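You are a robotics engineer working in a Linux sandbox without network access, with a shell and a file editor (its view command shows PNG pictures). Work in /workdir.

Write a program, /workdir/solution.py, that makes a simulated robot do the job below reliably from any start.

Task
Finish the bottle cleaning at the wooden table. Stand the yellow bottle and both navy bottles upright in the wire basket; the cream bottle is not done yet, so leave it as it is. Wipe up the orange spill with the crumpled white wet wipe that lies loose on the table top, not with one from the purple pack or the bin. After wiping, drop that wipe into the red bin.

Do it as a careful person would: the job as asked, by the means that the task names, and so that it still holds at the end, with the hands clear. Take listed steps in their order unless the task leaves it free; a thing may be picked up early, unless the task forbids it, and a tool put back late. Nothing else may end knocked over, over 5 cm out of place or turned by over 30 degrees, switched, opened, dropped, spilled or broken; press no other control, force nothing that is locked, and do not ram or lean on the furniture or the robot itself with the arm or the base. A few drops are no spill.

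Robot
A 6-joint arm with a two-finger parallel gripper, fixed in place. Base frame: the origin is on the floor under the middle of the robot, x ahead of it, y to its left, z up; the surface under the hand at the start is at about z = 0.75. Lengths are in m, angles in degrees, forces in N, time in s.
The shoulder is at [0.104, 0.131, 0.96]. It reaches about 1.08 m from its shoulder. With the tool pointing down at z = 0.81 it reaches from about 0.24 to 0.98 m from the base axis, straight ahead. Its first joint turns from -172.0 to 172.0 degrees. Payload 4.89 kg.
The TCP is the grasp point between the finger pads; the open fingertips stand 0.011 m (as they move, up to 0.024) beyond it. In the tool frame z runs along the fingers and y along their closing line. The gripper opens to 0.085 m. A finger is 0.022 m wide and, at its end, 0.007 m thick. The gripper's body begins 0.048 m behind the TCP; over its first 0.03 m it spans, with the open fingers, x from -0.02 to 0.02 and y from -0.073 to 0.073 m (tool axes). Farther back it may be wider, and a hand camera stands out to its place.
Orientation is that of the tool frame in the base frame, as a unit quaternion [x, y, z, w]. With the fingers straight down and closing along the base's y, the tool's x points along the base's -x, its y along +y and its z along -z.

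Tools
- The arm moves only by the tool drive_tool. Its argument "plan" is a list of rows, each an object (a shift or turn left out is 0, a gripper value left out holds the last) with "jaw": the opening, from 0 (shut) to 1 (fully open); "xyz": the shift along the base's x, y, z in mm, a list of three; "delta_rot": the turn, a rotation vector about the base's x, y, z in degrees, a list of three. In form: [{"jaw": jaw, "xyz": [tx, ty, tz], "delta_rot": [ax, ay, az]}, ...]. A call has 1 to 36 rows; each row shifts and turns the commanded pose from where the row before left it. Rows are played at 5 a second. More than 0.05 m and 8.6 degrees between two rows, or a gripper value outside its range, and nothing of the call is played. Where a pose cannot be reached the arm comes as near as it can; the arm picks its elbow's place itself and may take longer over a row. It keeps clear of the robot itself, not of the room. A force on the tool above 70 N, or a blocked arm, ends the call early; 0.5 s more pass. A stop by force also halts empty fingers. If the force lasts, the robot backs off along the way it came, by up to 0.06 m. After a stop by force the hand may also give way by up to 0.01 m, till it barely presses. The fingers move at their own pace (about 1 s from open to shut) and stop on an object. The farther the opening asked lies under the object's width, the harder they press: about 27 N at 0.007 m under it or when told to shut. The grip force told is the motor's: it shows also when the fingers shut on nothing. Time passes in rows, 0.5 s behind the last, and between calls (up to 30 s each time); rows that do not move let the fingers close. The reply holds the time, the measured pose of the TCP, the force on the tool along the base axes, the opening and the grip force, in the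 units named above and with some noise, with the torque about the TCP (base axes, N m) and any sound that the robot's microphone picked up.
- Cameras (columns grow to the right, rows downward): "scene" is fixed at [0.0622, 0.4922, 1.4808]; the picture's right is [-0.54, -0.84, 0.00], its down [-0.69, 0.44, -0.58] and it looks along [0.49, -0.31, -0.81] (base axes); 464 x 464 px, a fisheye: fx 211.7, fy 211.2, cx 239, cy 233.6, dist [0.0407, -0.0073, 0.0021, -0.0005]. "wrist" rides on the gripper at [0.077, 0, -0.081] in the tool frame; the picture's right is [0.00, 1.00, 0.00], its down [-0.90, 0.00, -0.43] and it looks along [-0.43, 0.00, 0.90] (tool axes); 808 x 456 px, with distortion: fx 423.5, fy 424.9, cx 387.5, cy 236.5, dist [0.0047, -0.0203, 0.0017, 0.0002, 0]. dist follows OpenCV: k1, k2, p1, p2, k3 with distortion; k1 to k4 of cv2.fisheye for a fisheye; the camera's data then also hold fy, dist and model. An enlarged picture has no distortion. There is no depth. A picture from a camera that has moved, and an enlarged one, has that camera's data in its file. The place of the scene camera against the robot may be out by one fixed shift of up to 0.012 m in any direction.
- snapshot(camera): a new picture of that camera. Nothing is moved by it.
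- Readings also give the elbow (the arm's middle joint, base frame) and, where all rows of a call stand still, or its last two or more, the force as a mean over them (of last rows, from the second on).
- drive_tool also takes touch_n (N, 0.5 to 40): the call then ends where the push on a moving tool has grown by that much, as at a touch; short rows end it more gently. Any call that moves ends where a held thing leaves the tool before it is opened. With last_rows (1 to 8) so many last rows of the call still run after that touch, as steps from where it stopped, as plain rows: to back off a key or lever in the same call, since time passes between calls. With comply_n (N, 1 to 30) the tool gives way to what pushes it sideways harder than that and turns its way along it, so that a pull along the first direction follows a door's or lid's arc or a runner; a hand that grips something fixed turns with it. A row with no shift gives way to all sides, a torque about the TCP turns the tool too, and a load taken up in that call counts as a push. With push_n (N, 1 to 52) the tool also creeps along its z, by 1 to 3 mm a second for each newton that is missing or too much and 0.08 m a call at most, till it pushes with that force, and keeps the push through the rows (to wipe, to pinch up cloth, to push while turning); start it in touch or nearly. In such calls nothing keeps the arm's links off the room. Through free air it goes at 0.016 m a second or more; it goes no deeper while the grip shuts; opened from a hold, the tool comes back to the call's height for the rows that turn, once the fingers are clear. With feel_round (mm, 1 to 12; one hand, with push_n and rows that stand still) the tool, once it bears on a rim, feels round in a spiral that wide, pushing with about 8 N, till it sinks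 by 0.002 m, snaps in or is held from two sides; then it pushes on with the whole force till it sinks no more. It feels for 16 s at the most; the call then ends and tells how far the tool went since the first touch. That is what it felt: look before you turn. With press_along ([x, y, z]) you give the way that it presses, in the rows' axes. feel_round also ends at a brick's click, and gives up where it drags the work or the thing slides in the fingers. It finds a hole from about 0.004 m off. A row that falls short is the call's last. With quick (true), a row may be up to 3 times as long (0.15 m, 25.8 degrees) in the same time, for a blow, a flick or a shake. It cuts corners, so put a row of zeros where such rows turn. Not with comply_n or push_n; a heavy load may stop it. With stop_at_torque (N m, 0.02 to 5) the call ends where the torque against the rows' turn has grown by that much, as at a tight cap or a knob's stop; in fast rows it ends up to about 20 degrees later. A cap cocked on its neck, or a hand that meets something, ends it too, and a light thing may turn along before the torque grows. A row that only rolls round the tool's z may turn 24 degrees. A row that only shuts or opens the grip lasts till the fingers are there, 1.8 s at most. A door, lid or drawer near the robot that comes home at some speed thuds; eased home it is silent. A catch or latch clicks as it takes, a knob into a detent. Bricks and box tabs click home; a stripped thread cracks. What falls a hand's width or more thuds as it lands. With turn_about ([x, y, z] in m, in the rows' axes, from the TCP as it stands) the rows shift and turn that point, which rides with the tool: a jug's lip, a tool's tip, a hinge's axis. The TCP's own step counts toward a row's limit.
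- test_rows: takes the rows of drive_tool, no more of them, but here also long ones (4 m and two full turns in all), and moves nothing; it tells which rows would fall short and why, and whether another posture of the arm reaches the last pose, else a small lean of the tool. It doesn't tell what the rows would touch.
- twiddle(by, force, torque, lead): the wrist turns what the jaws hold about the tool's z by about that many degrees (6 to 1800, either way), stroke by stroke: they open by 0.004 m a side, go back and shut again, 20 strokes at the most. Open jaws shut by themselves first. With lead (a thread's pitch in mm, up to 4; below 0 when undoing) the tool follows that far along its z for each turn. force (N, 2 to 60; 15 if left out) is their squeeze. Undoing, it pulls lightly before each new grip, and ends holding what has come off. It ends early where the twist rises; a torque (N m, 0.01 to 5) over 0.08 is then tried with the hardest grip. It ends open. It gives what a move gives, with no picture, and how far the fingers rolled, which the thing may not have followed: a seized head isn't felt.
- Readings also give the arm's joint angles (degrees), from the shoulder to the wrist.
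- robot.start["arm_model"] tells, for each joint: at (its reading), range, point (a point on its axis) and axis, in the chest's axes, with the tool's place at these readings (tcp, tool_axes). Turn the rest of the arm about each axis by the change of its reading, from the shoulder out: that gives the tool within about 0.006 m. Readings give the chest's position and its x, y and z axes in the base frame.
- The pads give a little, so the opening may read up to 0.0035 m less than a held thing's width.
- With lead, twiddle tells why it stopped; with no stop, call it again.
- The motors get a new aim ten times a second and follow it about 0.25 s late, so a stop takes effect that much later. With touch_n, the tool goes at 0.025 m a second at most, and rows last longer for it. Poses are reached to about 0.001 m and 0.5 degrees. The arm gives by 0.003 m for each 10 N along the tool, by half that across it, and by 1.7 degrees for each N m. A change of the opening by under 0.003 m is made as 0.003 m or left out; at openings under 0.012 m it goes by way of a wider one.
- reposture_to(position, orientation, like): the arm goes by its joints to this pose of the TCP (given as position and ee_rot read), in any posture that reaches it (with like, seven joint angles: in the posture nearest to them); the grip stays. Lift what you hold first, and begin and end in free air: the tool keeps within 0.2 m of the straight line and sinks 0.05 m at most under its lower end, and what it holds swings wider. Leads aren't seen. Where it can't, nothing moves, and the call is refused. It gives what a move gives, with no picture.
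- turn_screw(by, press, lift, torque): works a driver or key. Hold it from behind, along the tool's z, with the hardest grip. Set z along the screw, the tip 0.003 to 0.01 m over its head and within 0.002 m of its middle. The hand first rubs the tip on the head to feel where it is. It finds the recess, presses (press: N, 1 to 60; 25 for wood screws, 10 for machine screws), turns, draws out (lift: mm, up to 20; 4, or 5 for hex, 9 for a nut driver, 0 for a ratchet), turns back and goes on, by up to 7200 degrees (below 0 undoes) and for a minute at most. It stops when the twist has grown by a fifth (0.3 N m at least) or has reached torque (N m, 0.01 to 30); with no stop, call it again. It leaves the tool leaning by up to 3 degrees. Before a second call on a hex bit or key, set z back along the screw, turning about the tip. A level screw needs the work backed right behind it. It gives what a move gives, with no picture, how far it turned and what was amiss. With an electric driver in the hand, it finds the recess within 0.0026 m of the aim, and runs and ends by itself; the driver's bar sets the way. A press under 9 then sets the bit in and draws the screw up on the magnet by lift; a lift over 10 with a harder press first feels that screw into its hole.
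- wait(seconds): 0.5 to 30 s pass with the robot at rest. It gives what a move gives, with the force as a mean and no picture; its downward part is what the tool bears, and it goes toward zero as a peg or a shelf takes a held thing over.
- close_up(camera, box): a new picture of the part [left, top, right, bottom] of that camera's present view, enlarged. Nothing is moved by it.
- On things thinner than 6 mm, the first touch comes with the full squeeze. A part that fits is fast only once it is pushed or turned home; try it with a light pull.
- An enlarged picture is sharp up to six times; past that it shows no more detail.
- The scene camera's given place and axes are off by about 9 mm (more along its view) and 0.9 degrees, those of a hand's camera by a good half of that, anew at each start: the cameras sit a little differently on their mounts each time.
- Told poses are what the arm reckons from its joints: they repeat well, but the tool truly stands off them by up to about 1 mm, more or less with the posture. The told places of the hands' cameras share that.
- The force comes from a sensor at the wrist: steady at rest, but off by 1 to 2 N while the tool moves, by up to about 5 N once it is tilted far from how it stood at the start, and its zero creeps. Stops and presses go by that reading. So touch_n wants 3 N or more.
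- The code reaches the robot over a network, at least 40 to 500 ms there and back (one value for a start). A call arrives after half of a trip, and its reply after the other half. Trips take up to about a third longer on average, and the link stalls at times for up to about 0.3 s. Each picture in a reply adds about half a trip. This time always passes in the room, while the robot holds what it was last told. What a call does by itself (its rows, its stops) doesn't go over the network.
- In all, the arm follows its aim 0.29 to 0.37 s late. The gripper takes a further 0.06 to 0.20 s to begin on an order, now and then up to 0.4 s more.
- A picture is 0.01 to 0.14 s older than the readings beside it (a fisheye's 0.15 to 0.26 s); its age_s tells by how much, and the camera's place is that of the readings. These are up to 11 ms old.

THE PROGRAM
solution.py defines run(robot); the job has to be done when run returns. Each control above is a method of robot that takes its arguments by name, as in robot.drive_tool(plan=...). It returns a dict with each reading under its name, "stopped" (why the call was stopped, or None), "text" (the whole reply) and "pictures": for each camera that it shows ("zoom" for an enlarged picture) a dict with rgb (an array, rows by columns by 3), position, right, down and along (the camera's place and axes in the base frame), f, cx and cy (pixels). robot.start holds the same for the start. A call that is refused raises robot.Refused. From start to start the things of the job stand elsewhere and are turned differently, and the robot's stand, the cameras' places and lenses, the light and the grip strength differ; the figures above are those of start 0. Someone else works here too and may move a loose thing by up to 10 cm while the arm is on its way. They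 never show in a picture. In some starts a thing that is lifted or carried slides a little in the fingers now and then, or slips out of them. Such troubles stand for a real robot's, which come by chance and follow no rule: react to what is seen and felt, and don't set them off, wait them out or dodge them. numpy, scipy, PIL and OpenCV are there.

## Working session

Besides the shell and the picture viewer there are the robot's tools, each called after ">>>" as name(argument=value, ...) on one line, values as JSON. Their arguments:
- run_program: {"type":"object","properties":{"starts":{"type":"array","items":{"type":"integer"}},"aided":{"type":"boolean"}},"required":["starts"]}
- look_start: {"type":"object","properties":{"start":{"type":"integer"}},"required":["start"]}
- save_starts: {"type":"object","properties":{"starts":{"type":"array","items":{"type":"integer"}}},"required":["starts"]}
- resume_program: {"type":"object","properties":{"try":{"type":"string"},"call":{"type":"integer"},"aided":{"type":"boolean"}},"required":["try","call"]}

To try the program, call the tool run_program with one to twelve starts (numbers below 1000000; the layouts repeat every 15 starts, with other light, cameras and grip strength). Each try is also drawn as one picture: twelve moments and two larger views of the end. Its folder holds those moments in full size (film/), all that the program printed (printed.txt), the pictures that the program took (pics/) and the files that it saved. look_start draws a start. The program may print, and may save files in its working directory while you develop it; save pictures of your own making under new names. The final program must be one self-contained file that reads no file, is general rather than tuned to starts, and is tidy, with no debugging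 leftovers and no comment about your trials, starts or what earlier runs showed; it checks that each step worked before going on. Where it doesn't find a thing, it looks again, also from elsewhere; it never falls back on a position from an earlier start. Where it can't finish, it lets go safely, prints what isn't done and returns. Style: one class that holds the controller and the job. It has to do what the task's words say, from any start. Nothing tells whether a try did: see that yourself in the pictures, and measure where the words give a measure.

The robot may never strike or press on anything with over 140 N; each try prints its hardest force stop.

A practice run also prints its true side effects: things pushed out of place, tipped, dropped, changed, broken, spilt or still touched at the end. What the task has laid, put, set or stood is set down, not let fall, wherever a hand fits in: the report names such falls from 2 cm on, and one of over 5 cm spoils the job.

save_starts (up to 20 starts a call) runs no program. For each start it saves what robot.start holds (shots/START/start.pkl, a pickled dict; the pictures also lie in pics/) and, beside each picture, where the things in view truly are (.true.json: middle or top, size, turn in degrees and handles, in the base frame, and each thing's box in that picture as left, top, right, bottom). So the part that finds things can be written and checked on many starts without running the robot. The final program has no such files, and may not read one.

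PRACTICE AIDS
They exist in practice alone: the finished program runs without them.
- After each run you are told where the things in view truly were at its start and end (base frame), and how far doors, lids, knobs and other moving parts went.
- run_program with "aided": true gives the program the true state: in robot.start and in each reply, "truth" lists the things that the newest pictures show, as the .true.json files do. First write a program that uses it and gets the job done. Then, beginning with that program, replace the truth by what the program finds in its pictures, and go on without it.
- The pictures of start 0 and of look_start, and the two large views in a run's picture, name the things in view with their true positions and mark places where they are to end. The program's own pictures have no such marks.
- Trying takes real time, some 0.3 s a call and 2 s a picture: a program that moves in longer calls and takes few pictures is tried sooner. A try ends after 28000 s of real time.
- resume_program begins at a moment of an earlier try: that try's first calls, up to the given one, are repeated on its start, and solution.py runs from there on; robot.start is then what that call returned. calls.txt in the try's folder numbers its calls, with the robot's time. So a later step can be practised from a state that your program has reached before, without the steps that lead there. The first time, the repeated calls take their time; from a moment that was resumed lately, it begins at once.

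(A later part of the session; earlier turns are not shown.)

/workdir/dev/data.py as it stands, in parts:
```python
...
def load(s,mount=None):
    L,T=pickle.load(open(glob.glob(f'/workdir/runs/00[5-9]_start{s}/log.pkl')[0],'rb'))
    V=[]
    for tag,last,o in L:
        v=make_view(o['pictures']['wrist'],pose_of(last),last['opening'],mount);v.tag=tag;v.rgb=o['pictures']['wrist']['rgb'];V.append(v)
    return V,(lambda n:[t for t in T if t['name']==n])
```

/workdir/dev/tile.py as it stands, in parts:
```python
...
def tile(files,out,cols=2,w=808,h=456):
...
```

```bash
cd /workdir; ls dev runs shots; cat dev/base.py dev/data.py dev/t_find.py dev/tile.py; cat solution.py
```

```text
dev:
__pycache__
a.png
b.png
base.py
build.sh
data.py
geo.py
hand.py
kin0.py
main.py
mounts.pkl
s0.png
t_cal.py
t_col.py
t_find.py
t_fit.py
t_mask.py
t_ortho.py
t_shape.py
tile.py
w0.png
w1.png
w2.png
w3.png

runs:
002_start0
003_start0
004_start7
005_start30
005_start31
005_start32
005_start33
005_start34
005_start35
005_start36
005_start37

shots:
0
1
10
11
12
13
14
15
16
17
18
19
2
3
4
5
6
7
8
9
import numpy as np, pickle, os, time, sys, cv2
from scipy.spatial.transform import Rotation as Ro
np.set_printoptions(precision=4,suppress=True,linewidth=150)
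R0=np.diag([-1.,1,-1])
def rot(psi,th): return Ro.from_euler('ZY',[psi,-th],degrees=True).as_matrix()@R0
def brief(o):
    return {k:o.get(k) for k in ('t','stopped','position','force','mean force','moment','opening','finger_force','sound') if o.get(k) is not None}
class B:
    def __init__(s,r):
        s.r=r; s.last=r.start; s.log=[]
        if 'position' not in s.last: s.last=r.wait(seconds=.5)
        R=Ro.from_quat(s.last['ee_rot']).as_matrix()@R0
        a=Ro.from_matrix(R).as_euler('ZYX',degrees=True)
        s.pose=np.r_[s.last['position'],a[0],-a[1]]
    def go(s,*pose,jaw=None,step=.045,still=0,**kw):
        pose=np.array(pose,float); s.pose[:3]=s.last['position']; d=pose-s.pose
        n=int(max(np.linalg.norm(d[:3])/step,np.hypot(d[3],d[4])/7.5))+1
        rows=[];p=np.array(s.last['position']);R=Ro.from_quat(s.last['ee_rot']).as_matrix()
        for k in range(1,n+1+still):
            q=s.pose+d*min(1,k/n);Q=rot(*q[3:])
            row={'xyz':((q[:3]-p)*1000).tolist(),'delta_rot':np.degrees(Ro.from_matrix(Q@R.T).as_rotvec()).tolist()}
            if jaw is not None: row['jaw']=jaw
            rows.append(row);p=q[:3];R=Q
        for k in range(0,len(rows),36):
            s.last=s.r.drive_tool(plan=rows[k:k+36],**kw)
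        s.pose=pose
        s.show('GO %s'%pose)
    def show(s,tag):
        known=('t','stopped','position','force','mean force','moment','opening','finger_force','text','ee_rot','joint angles','elbow','chest position','chest axes','truth','pictures',"joints allow a turn about the tool's z of")
        print(tag,brief(s.last),{k:v for k,v in s.last.items() if k not in known})
    def rows(s,rows,**kw):
        s.last=s.r.drive_tool(plan=rows,**kw); s.show('ROWS')
    def snap(s,cam='wrist'):
        o=s.r.snapshot(camera=cam); s.log.append(o); return o
    def truth(s,name):
        return [t for t in s.last.get('truth',[]) if t['name']==name]
def ray(p,uv):
    K=np.array([[p['f'],0,p['cx']],[0,p.get('fy',p['f']),p['cy']],[0,0,1]])
    n=cv2.undistortPoints(np.array(uv,float).reshape(-1,1,2),K,np.array(p.get('dist',[0]*5),float)).reshape(-1,2)
    return n[:,:1]*np.array(p['right'])+n[:,1:]*np.array(p['down'])+np.array(p['along'])
def onz(p,uv,z=.75):
    d=ray(p,uv);c=np.array(p['position']);return c+d*((z-c[2])/d[:,2:])
def proj(p,X):
    d=np.array(X,float).reshape(-1,3)-p['position'];z=d@np.array(p['along'])
    return np.c_[p['cx']+p['f']*(d@np.array(p['right']))/z,p['cy']+p.get('fy',p['f'])*(d@np.array(p['down']))/z]
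import sys; sys.path.insert(0,'/workdir/dev')
import pickle,glob,time,os
from main import *
np.set_printoptions(precision=4,suppress=True,linewidth=170)
def pose_of(r):
    a=Rotation.from_matrix(Rotation.from_quat(r['ee_rot']).as_matrix()@np.diag([-1.,1,-1])).as_euler('ZYX',degrees=True)
    return np.r_[r['position'],a[0],-a[1]]
def load(s,mount=None):
    L,T=pickle.load(open(glob.glob(f'/workdir/runs/00[5-9]_start{s}/log.pkl')[0],'rb'))
    V=[]
    for tag,last,o in L:
        v=make_view(o['pictures']['wrist'],pose_of(last),last['opening'],mount);v.tag=tag;v.rgb=o['pictures']['wrist']['rgb'];V.append(v)
    return V,(lambda n:[t for t in T if t['name']==n])
from data import *
from tile import tile
ims=[]
for s in range(30,38):
    V,get=load(s);t0=time.time();V=V[:5];m=calibrate_mount(V);V=[with_mount(v,m) for v in V]
    T=[time.time()]
    tab=find_table(V);T.append(time.time());wb=find_bin(V);T.append(time.time());bk,cl=find_basket(V);T.append(time.time());pk=find_pack(V,tab);T.append(time.time())
    bs=find_bottles(V,tab,wb);T.append(time.time())
    hid=[block_rings(wb),block_rings(pk)]+[bottle_rings(b,.005) for b in bs]
    wp=find_wipe(V,tab,hid,bk);T.append(time.time());sp=find_spill(V,tab,hid);T.append(time.time())
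    w=np.array(get('wet wipe')[0]['centre'])
    print(s,np.round(np.diff(T),1),'walls',[(round(bearing(n),1),round(o-n@w,3)) for n,o in tab.walls],'bin',np.round((np.array(wb[:2])-get('red bin')[0]['centre'][:2])*1e3),
      'basket',np.round((np.array(bk[:2])-get('basket')[0]['top'][:2])*1e3),round(wrap(bk.yaw-get('basket')[0]['yaw'],180),1),round(cl,2),'pack',np.round(np.array(pk[:2])-w[:2],3),np.round(pk[3:5],3))
    o=''
    for b in bs:
        t=min(get(b.kind+' bottle'),key=lambda t:np.linalg.norm(middle_of(b)-t['centre']))
        o+=' %s %s %.0f t%.0f'%(b.kind,np.round((middle_of(b)-t['centre'])[:2]*1e3),wrap(bearing(b.axes[:,0])-t['yaw'],180),tilt_of(b))
    print('   ',o,'wipe',len(wp),np.round(wp.mean(0)-w,3),'spill',len(sp),np.round(sp.mean(0)-w,3))
    g=level_grid(0.15,1.2,-.9,.9,.003);ti,li=orange_map(V,g,hid)
    im=np.clip(np.stack([ti*0+60*(table_margin(tab,g)>0),li*400,ti*1500],-1),0,255).astype(np.uint8);ims.append(im)
tile(ims,'dev/a.png',3,600,350)
import sys,cv2,numpy as np,os
def tile(files,out,cols=2,w=808,h=456):
    ims=[]
    for f in files:
        a=cv2.imread(f) if isinstance(f,str) else f
        s=min(w/a.shape[1],h/a.shape[0]); a=cv2.resize(a,None,fx=s,fy=s,interpolation=cv2.INTER_AREA if s<1 else cv2.INTER_CUBIC)
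        b=np.zeros((h,w,3),np.uint8); b[:min(h,a.shape[0]),:min(w,a.shape[1])]=a[:h,:w]
        if isinstance(f,str): cv2.putText(b,os.path.basename(f)[:-4],(5,20),0,.6,(0,255,255),2)
        ims.append(b)
    while len(ims)%cols: ims.append(np.zeros_like(ims[0]))
    cv2.imwrite(out,np.vstack([np.hstack(ims[i:i+cols]) for i in range(0,len(ims),cols)]))
if __name__=='__main__':
    cols=int(os.environ.get('C',2)); w=int(os.environ.get('W',808))
    tile(sys.argv[2:],sys.argv[1],cols,w,int(w*456/808))
import sys; sys.path.insert(0,'/workdir/dev')
from base import *
from geo import *
import json
def run(robot):
    b=B(robot); b.show=lambda tag: print(tag,b.last.get('stopped'))
    rng=np.random.default_rng(int(robot.start['position'][0]*1e4))
    T={}
    def note(o):
        for t in o.get('truth',[]):
            T[(t['name'],tuple(np.round(t.get('centre',t.get('top')),2)))]=t
    note(robot.start); b.log.append(('start',robot.start,robot.start))
    def view(tag,*pose):
        b.go(*pose,still=2,step=.04); o=robot.snapshot(camera='wrist'); note(o); b.log.append((tag,b.last,o))
    view('A',.50,-.12,1.36,-55,-5)
    view('B',.50,.10,1.36,50,-12)
    view('C',.72,0.0,1.28,0,-5)
    view('D',.42,-.15,1.36,0,-25)
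    get=lambda n:[t for (k,_),t in T.items() if k==n]
    w=np.array(get('wet wipe')[0]['centre']); walls=(w[0]+.365,w[1]-.415)
    blocks=[]
    for n in ('navy bottle','yellow bottle','cream bottle','red bin','wire basket'):
        for t in get(n): blocks.append(Block(*t['centre'][:2],t['yaw'],t['size'][0]/2,t['size'][1]/2,t['size'][1]/2*(n!='wire basket'),t['foot_top_z'][1]+.02,0,False))
    hand=hand_spheres(.085)
    def aim(tag,X,dist,psis,ths):
        for k in range(400):
            psi=rng.uniform(*psis);th=rng.uniform(*ths);d=dist*rng.uniform(.9,1.15+k/400)
            R=tool_axes([0,0,0,psi,th]);al=R@np.array([-.43,0,.9])+R@np.array([-.9,0,-.43])*(-.1)
            p=np.r_[np.array(X)-al*d-R@np.array([.077,0,-.081]),psi,th]
            if clearance(sample_path([b.pose,p]),hand,blocks,walls).min()>.03 and p[2]>.95:
                view(tag,*p);return
        print('no view',tag)
    for t in get('yellow bottle')+get('navy bottle'):
        aim(t['name'],t['centre'],.33,(-70,-10),(0,30))
        aim(t['name'],t['centre'],.28,(10,70),(0,35))
    aim('wipe',w+[-.04,.07,0],.42,(-30,30),(-25,-10))
    aim('basket',get('basket')[0]['top']+np.array([0,0,.08]),.48,(-60,20),(-30,-15))
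    aim('bin',get('red bin')[0]['centre']+np.array([0,0,.12]),.36,(-20,40),(-30,-15))
    pickle.dump((b.log,list(T.values())),open('log.pkl','wb'))
```

View /workdir/runs/005_start32/film.png

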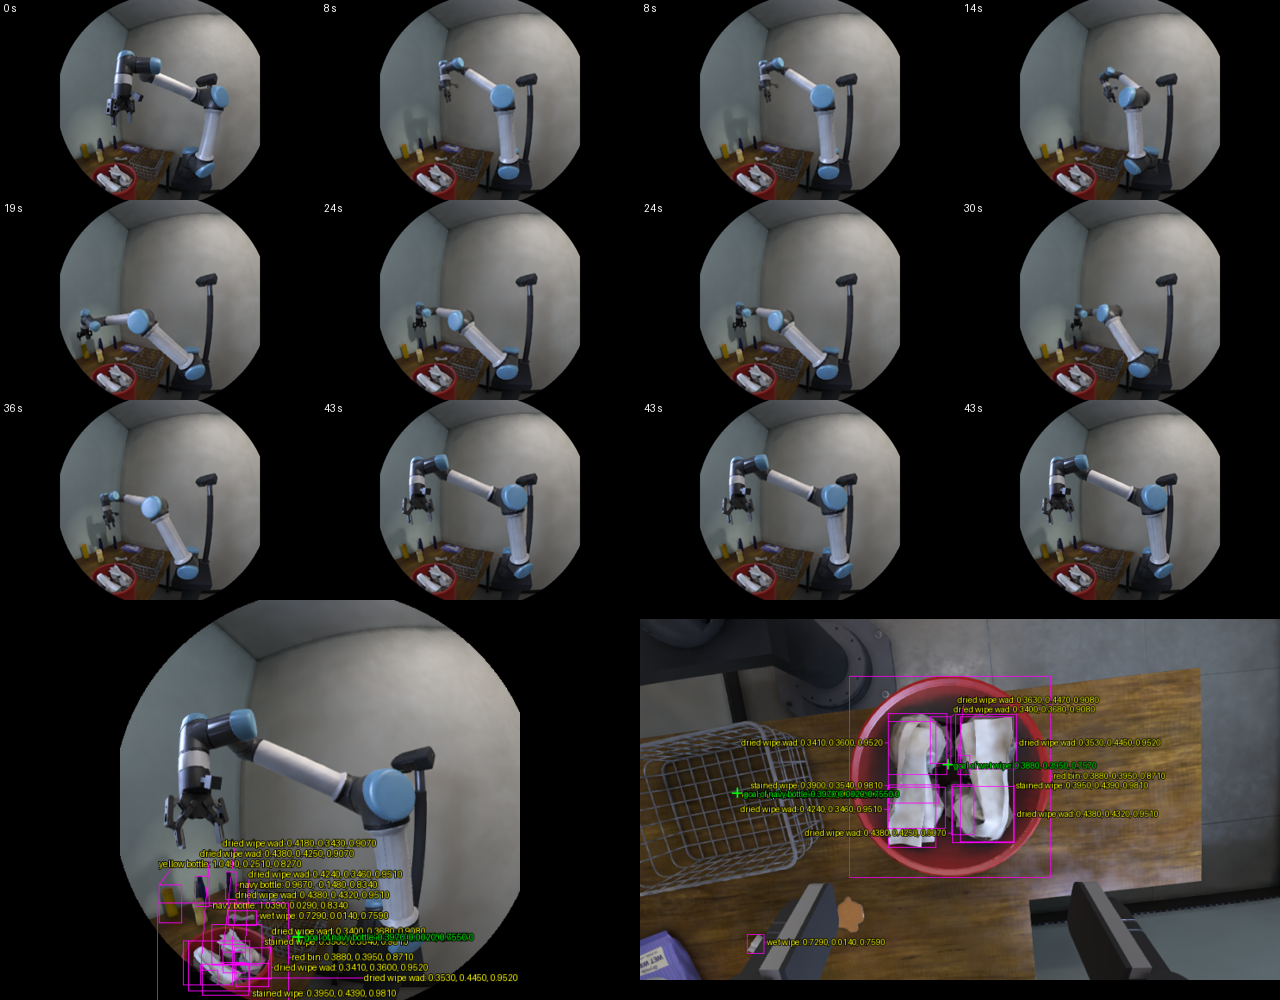

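```bash
cd /workdir; ls shots/0 shots/0/* | head -20; python3 - <<'E'
import json,glob,pickle,numpy as np
for s in range(15):
    T={}
    for f in glob.glob(f'shots/{s}/**/*.true.json',recursive=True):
        d=json.load(open(f))
        L=d if isinstance(d,list) else d.get('things',d)
        for t in L:
            T[(t['name'],tuple(np.round(t.get('centre',t.get('top',[0,0,0])),2)))]=t
    st=pickle.load(open(f'shots/{s}/start.pkl','rb'))
    print(s,'start',np.round(st['position'],2), ' | '.join('%s %.2f %.2f %s'%(k[0][:6],k[1][0],k[1][1],round(t.get('yaw',0) or 0)) for k,t in sorted(T.items()) if k[0] in('navy bottle','yellow bottle','cream bottle','red bin','wire basket','wet wipe')))
E
```

```text
shots/0/start.pkl

shots/0:
pics
start.pkl

shots/0/pics:
000_scene.json
000_scene.png
000_scene.true.json
000_wrist.json
000_wrist.png
000_wrist.true.json
0 start [0.43 0.02 1.28] navy b 0.92 -0.00 -139 | navy b 0.99 -0.19 -61 | red bi 0.40 0.30 169 | wet wi 0.68 -0.04 0 | yellow 1.02 0.23 52
1 start [ 0.47 -0.04  1.23] navy b 0.74 -0.19 84 | navy b 0.94 -0.32 9 | red bi 0.44 0.19 171 | wet wi 0.68 -0.29 0 | yellow 0.63 0.00 98
2 start [ 0.47 -0.08  1.25] navy b 0.97 -0.15 126 | navy b 1.04 0.03 119 | red bi 0.39 0.40 -174 | wet wi 0.73 0.01 0 | yellow 1.05 0.25 -93
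3 start [ 0.45 -0.33  1.24] navy b 0.91 -0.27 145 | navy b 0.92 -0.19 -26 | red bi 0.49 0.25 91 | wet wi 0.78 -0.24 0 | wire b 0.43 -0.41 -99 | yellow 0.80 0.17 129
4 start [ 0.3  -0.36  1.26] navy b 0.96 -0.15 43 | navy b 1.01 -0.34 -141 | red bi 0.43 0.21 56 | wet wi 0.68 -0.29 0 | yellow 1.01 0.12 50
5 start [ 0.47 -0.3   1.21] navy b 0.91 -0.35 -32 | navy b 0.94 -0.15 51 | red bi 0.53 0.10 -93 | wet wi 0.73 -0.29 0 | wire b 0.40 -0.37 -72 | yellow 0.83 0.04 -149
6 start [ 0.33 -0.34  1.3 ] navy b 0.96 -0.20 -79 | navy b 1.05 -0.26 -19 | red bi 0.47 0.15 174 | wet wi 0.73 -0.29 0 | yellow 0.97 0.02 56
7 start [0.37 0.23 1.31] navy b 0.94 -0.20 -70 | navy b 0.98 -0.28 -22 | red bi 0.42 0.22 -115 | wet wi 0.73 -0.29 0 | yellow 0.66 0.04 61
8 start [ 0.22 -0.42  1.23] navy b 0.78 -0.26 54 | navy b 0.94 -0.39 -36 | red bi 0.53 0.10 -143 | wet wi 0.68 -0.34 0 | yellow 1.00 0.08 -157
9 start [0.44 0.14 1.29] navy b 0.87 -0.28 47 | navy b 1.04 -0.31 25 | red bi 0.55 0.20 -128 | wet wi 0.78 -0.29 0 | yellow 0.82 0.03 -101
10 start [ 0.31 -0.44  1.23] navy b 0.90 -0.43 130 | navy b 0.93 -0.32 -79 | red bi 0.38 -0.05 -101 | wet wi 0.73 -0.34 0 | yellow 0.96 0.05 51
11 start [ 0.45 -0.16  1.25] navy b 0.94 -0.46 -84 | navy b 1.03 -0.32 -2 | red bi 0.53 0.23 -158 | wet wi 0.73 -0.29 0 | yellow 0.81 -0.05 48
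12 start [0.47 0.04 1.26] navy b 0.83 -0.13 154 | navy b 0.93 -0.22 -84 | red bi 0.44 0.13 -24 | wet wi 0.73 -0.29 0 | yellow 0.90 0.15 -175
13 start [ 0.43 -0.11  1.31] navy b 0.87 -0.46 142 | navy b 0.90 -0.22 -6 | red bi 0.43 0.08 8 | wet wi 0.68 -0.34 0 | yellow 1.01 -0.09 -69
14 start [0.45 0.13 1.29] navy b 0.94 -0.40 112 | navy b 1.01 -0.22 -12 | red bi 0.53 0.20 -115 | wet wi 0.73 -0.29 0 | yellow 1.02 0.07 -151
```

```bash
cd /workdir; cat > dev/t_show.py <<'E'
from data import *
from tile import tile
ims=[]
for s in (32,34,36):
    V,get=load(s)
    ims+=[v.rgb[...,::-1].copy() for v in V[1:5]]
tile(ims,'dev/a.png',4,480,271)
E
python3 dev/t_show.py; python3 - <<'E'
import pickle,glob,numpy as np
for s in range(30,38):
    L,T=pickle.load(open(f'/workdir/runs/005_start{s}/log.pkl','rb'))
    print(s,[(t['name'],np.round(t.get('centre',t.get('top')),2)[:2].tolist(),round(t['yaw'])) for t in T if 'basket' in t['name'] or 'cream' in t['name']])
print([t for t in T if t['name'] in('navy bottle','basket','wet wipe','wire basket')])
E
```

```text
Traceback (most recent call last):
  File "<stdin>", line 4, in <module>
KeyError: 'yaw'
```

View /workdir/dev/a.png

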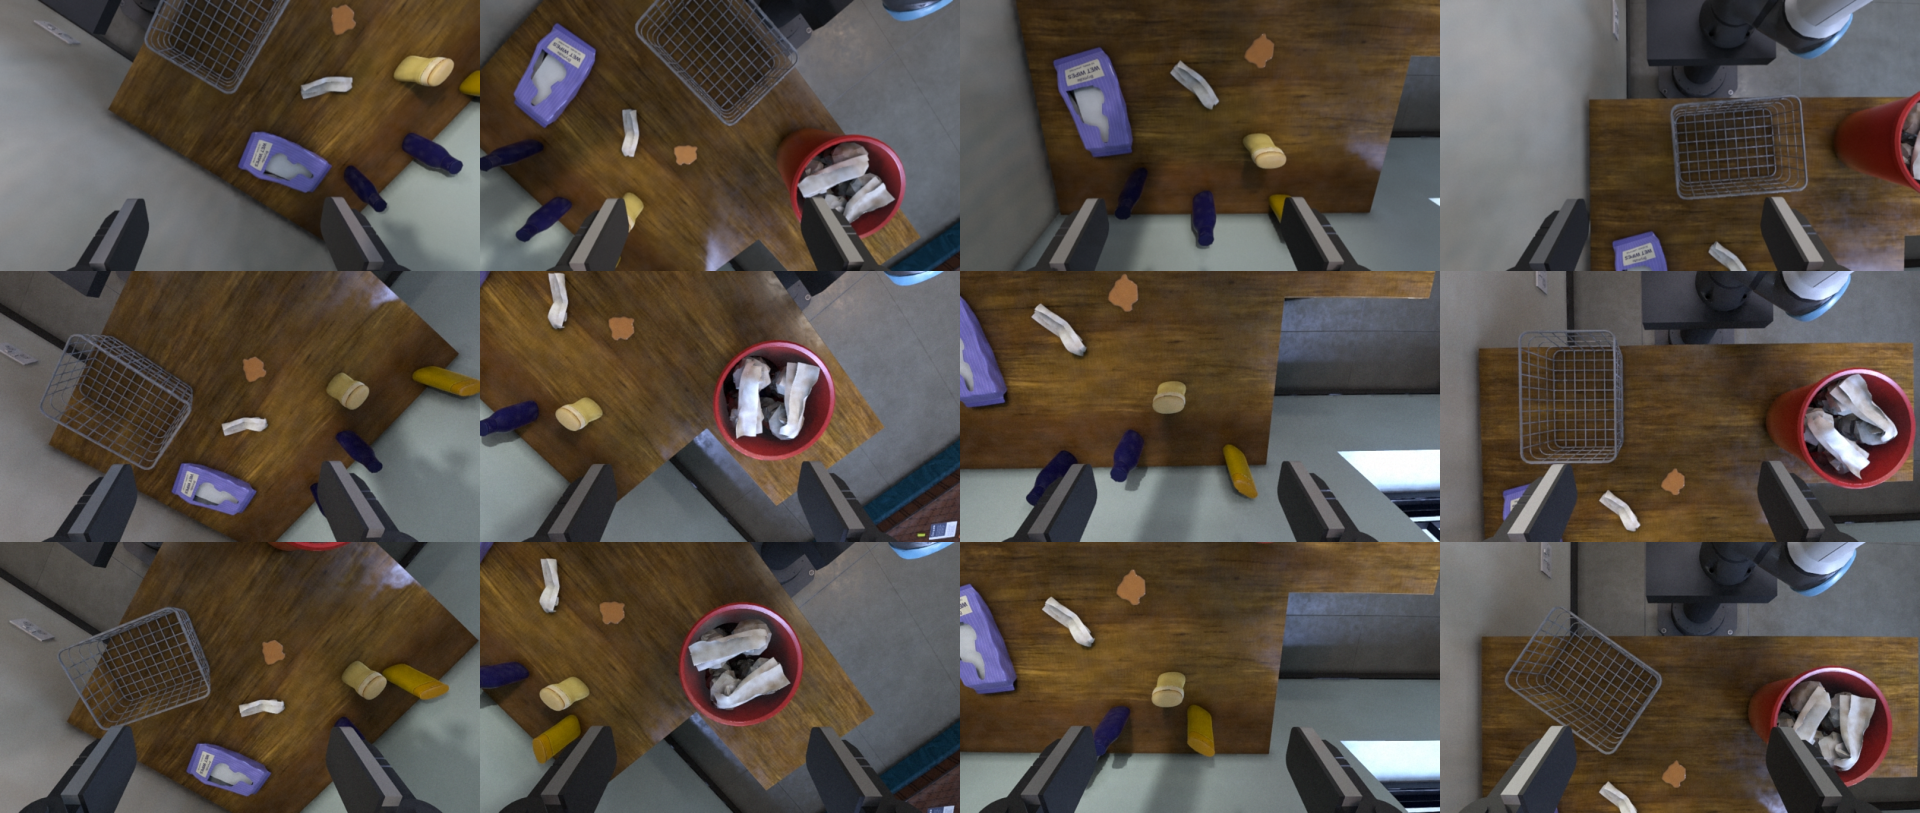

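```bash
cd /workdir; df -h . | tail -1; ls runs/005_start32 runs/005_start32/pics | head -40; cat runs/005_start32/calls.txt | head -5; python3 - <<'E'
import pickle,glob,numpy as np
for s in range(30,38):
    L,T=pickle.load(open(f'/workdir/runs/005_start{s}/log.pkl','rb'))
    print(s,[(t['name'],np.round(t.get('centre',t.get('top')),2)[:2].tolist(),round(t.get('yaw',0))) for t in T if t['name'] in('basket','cream bottle')])
print([t for t in T if t['name'] in('navy bottle','basket','wet wipe','wire basket')])
print(sorted({t['name'] for t in T}))
print([(j['range']) for j in L[0][1]['arm_model']['joints']] if 'joints' in L[0][1]['arm_model'] else L[0][1]['arm_model'])
print(L[1][1]['text'])
E
```

```text
/dev/vda        252G  1.7G   80G   3% /
runs/005_start32:
calls.txt
film
film.png
log.pkl
pics
printed.txt
solution.py

runs/005_start32/pics:
000_scene.json
000_scene.png
000_wrist.json
000_wrist.png
002_wrist.json
002_wrist.png
005_wrist.json
005_wrist.png
007_wrist.json
007_wrist.png
010_wrist.json
010_wrist.png
013_wrist.json
013_wrist.png
015_wrist.json
015_wrist.png
017_wrist.json
017_wrist.png
020_wrist.json
020_wrist.png
023_wrist.json
023_wrist.png
025_wrist.json
025_wrist.png
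028_wrist.json
028_wrist.png
030_wrist.json
030_wrist.png
033_wrist.json
033_wrist.png
1 3.8 s drive_tool
2 3.9 s snapshot
3 8.1 s drive_tool
4 8.2 s snapshot
5 10.8 s drive_tool
30 [('basket', [0.39, -0.1], -95), ('cream bottle', [0.84, 0.15], -87)]
31 [('basket', [0.37, -0.18], 111), ('cream bottle', [0.82, -0.04], -87)]
32 [('basket', [0.4, 0.0], -86), ('cream bottle', [0.87, 0.17], -87)]
33 [('basket', [0.43, -0.41], -99), ('cream bottle', [0.95, -0.05], -87)]
34 [('basket', [0.36, -0.38], 180), ('cream bottle', [0.82, -0.04], -87)]
35 [('basket', [0.4, -0.37], -72), ('cream bottle', [0.87, -0.07], -87)]
36 [('basket', [0.38, -0.35], 55), ('cream bottle', [0.87, -0.05], -87)]
37 [('basket', [0.4, -0.15], 127), ('cream bottle', [0.87, -0.03], -87)]
[{'name': 'basket', 'top': [0.403, -0.15, 0.755], 'size': [0.26, 0.18], 'yaw': 127.0}, {'name': 'navy bottle', 'centre': [0.943, -0.2, 0.834], 'size': [0.061, 0.039, 0.169], 'yaw': -70.0, 'tilt': 0, 'foot_top_z': [0.75, 0.919]}, {'name': 'navy bottle', 'centre': [0.982, -0.283, 0.834], 'size': [0.061, 0.039, 0.169], 'yaw': -22.0, 'tilt': 0, 'foot_top_z': [0.75, 0.919]}, {'name': 'wet wipe', 'centre': [0.729, -0.286, 0.759], 'corners': [[0.784, -0.249, 0.756], [0.759, -0.235, 0.774], [0.668, -0.325, 0.752], [0.695, -0.35, 0.761]], 'top_z': 0.78, 'own_corners': [[0.74, -0.267, 0.756], [0.775, -0.244, 0.753], [0.68, -0.333, 0.772], [0.688, -0.345, 0.75]], 'lies_open': 0.27}, {'name': 'wire basket', 'centre': [0.403, -0.15, 0.825], 'size': [0.3, 0.22, 0.15], 'yaw': 127.0, 'tilt': 0, 'foot_top_z': [0.75, 0.9]}]
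['basket', 'cream bottle', 'cream bottle lid', 'dried wipe wad', 'fresh wet wipe', 'navy bottle', 'navy bottle lid', 'red bin', 'stained wipe', 'wet wipe', 'wet wipes pack', 'wire basket', 'yellow bottle', 'yellow bottle lid']
{'at': [-66.82, -10.07, 0.0, 89.5, 79.45, 90.01, -66.81], 'range': [[-170.0, 170.0], [-95.0, 112.0], [0.0, 0.0], [2.0, 164.0], [-66.0, 273.0], [-170.0, 170.0], [-175.0, 175.0]], 'point': [[0.06, 0.0, 0.0], [0.1869, 0.0543, 0.0], [0.1869, 0.0543, 0.0], [0.0372, 0.0711, 0.4185], [0.1889, -0.2832, 0.4903], [0.3056, -0.2332, 0.4903], [0.345, -0.3251, 0.3904]], 'axis': [[0.0, 0.0, 1.0], [0.9193, 0.3936, 0.0], [0.0, 0.0, 0.0], [0.9193, 0.3936, 0.0], [-0.9193, -0.3936, 0.0], [-0.3936, 0.9193, -0.0003], [0.0, -0.0004, -1.0]], 'slides': [False, False, False, False, False, False, False], 'tcp': [0.345, -0.3252, 0.2483], 'tool_axes': [[-1.0, 0.0002, 0.0], [0.0002, 1.0, -0.0004], [0.0, -0.0004, -1.0]]}
t: 3.0
position: [0.5005, -0.1194, 1.3603]
ee_rot: [0.461, 0.886, 0.02, -0.038]
force: [-0.7, -0.1, -0.3]
mean force: [-0.39, 0.72, 0.51]
moment: [0.0, -0.11, 0.01]
opening: 0.0853
finger_force: 0.1
joint angles: [-33.3, 4.4, 0.0, 50.5, 50.3, 88.2, 21.7]
elbow: [0.0913, -0.0119, 1.3839]
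joints allow a turn about the tool's z of: [150.0, -190.0]
chest position: [-0.0001, 0.0001, 0.9601]
chest axes: [[1.0, 0.0, 0.0], [0.0, 1.0, 0.0], [0.0, 0.0, 1.0]]
```

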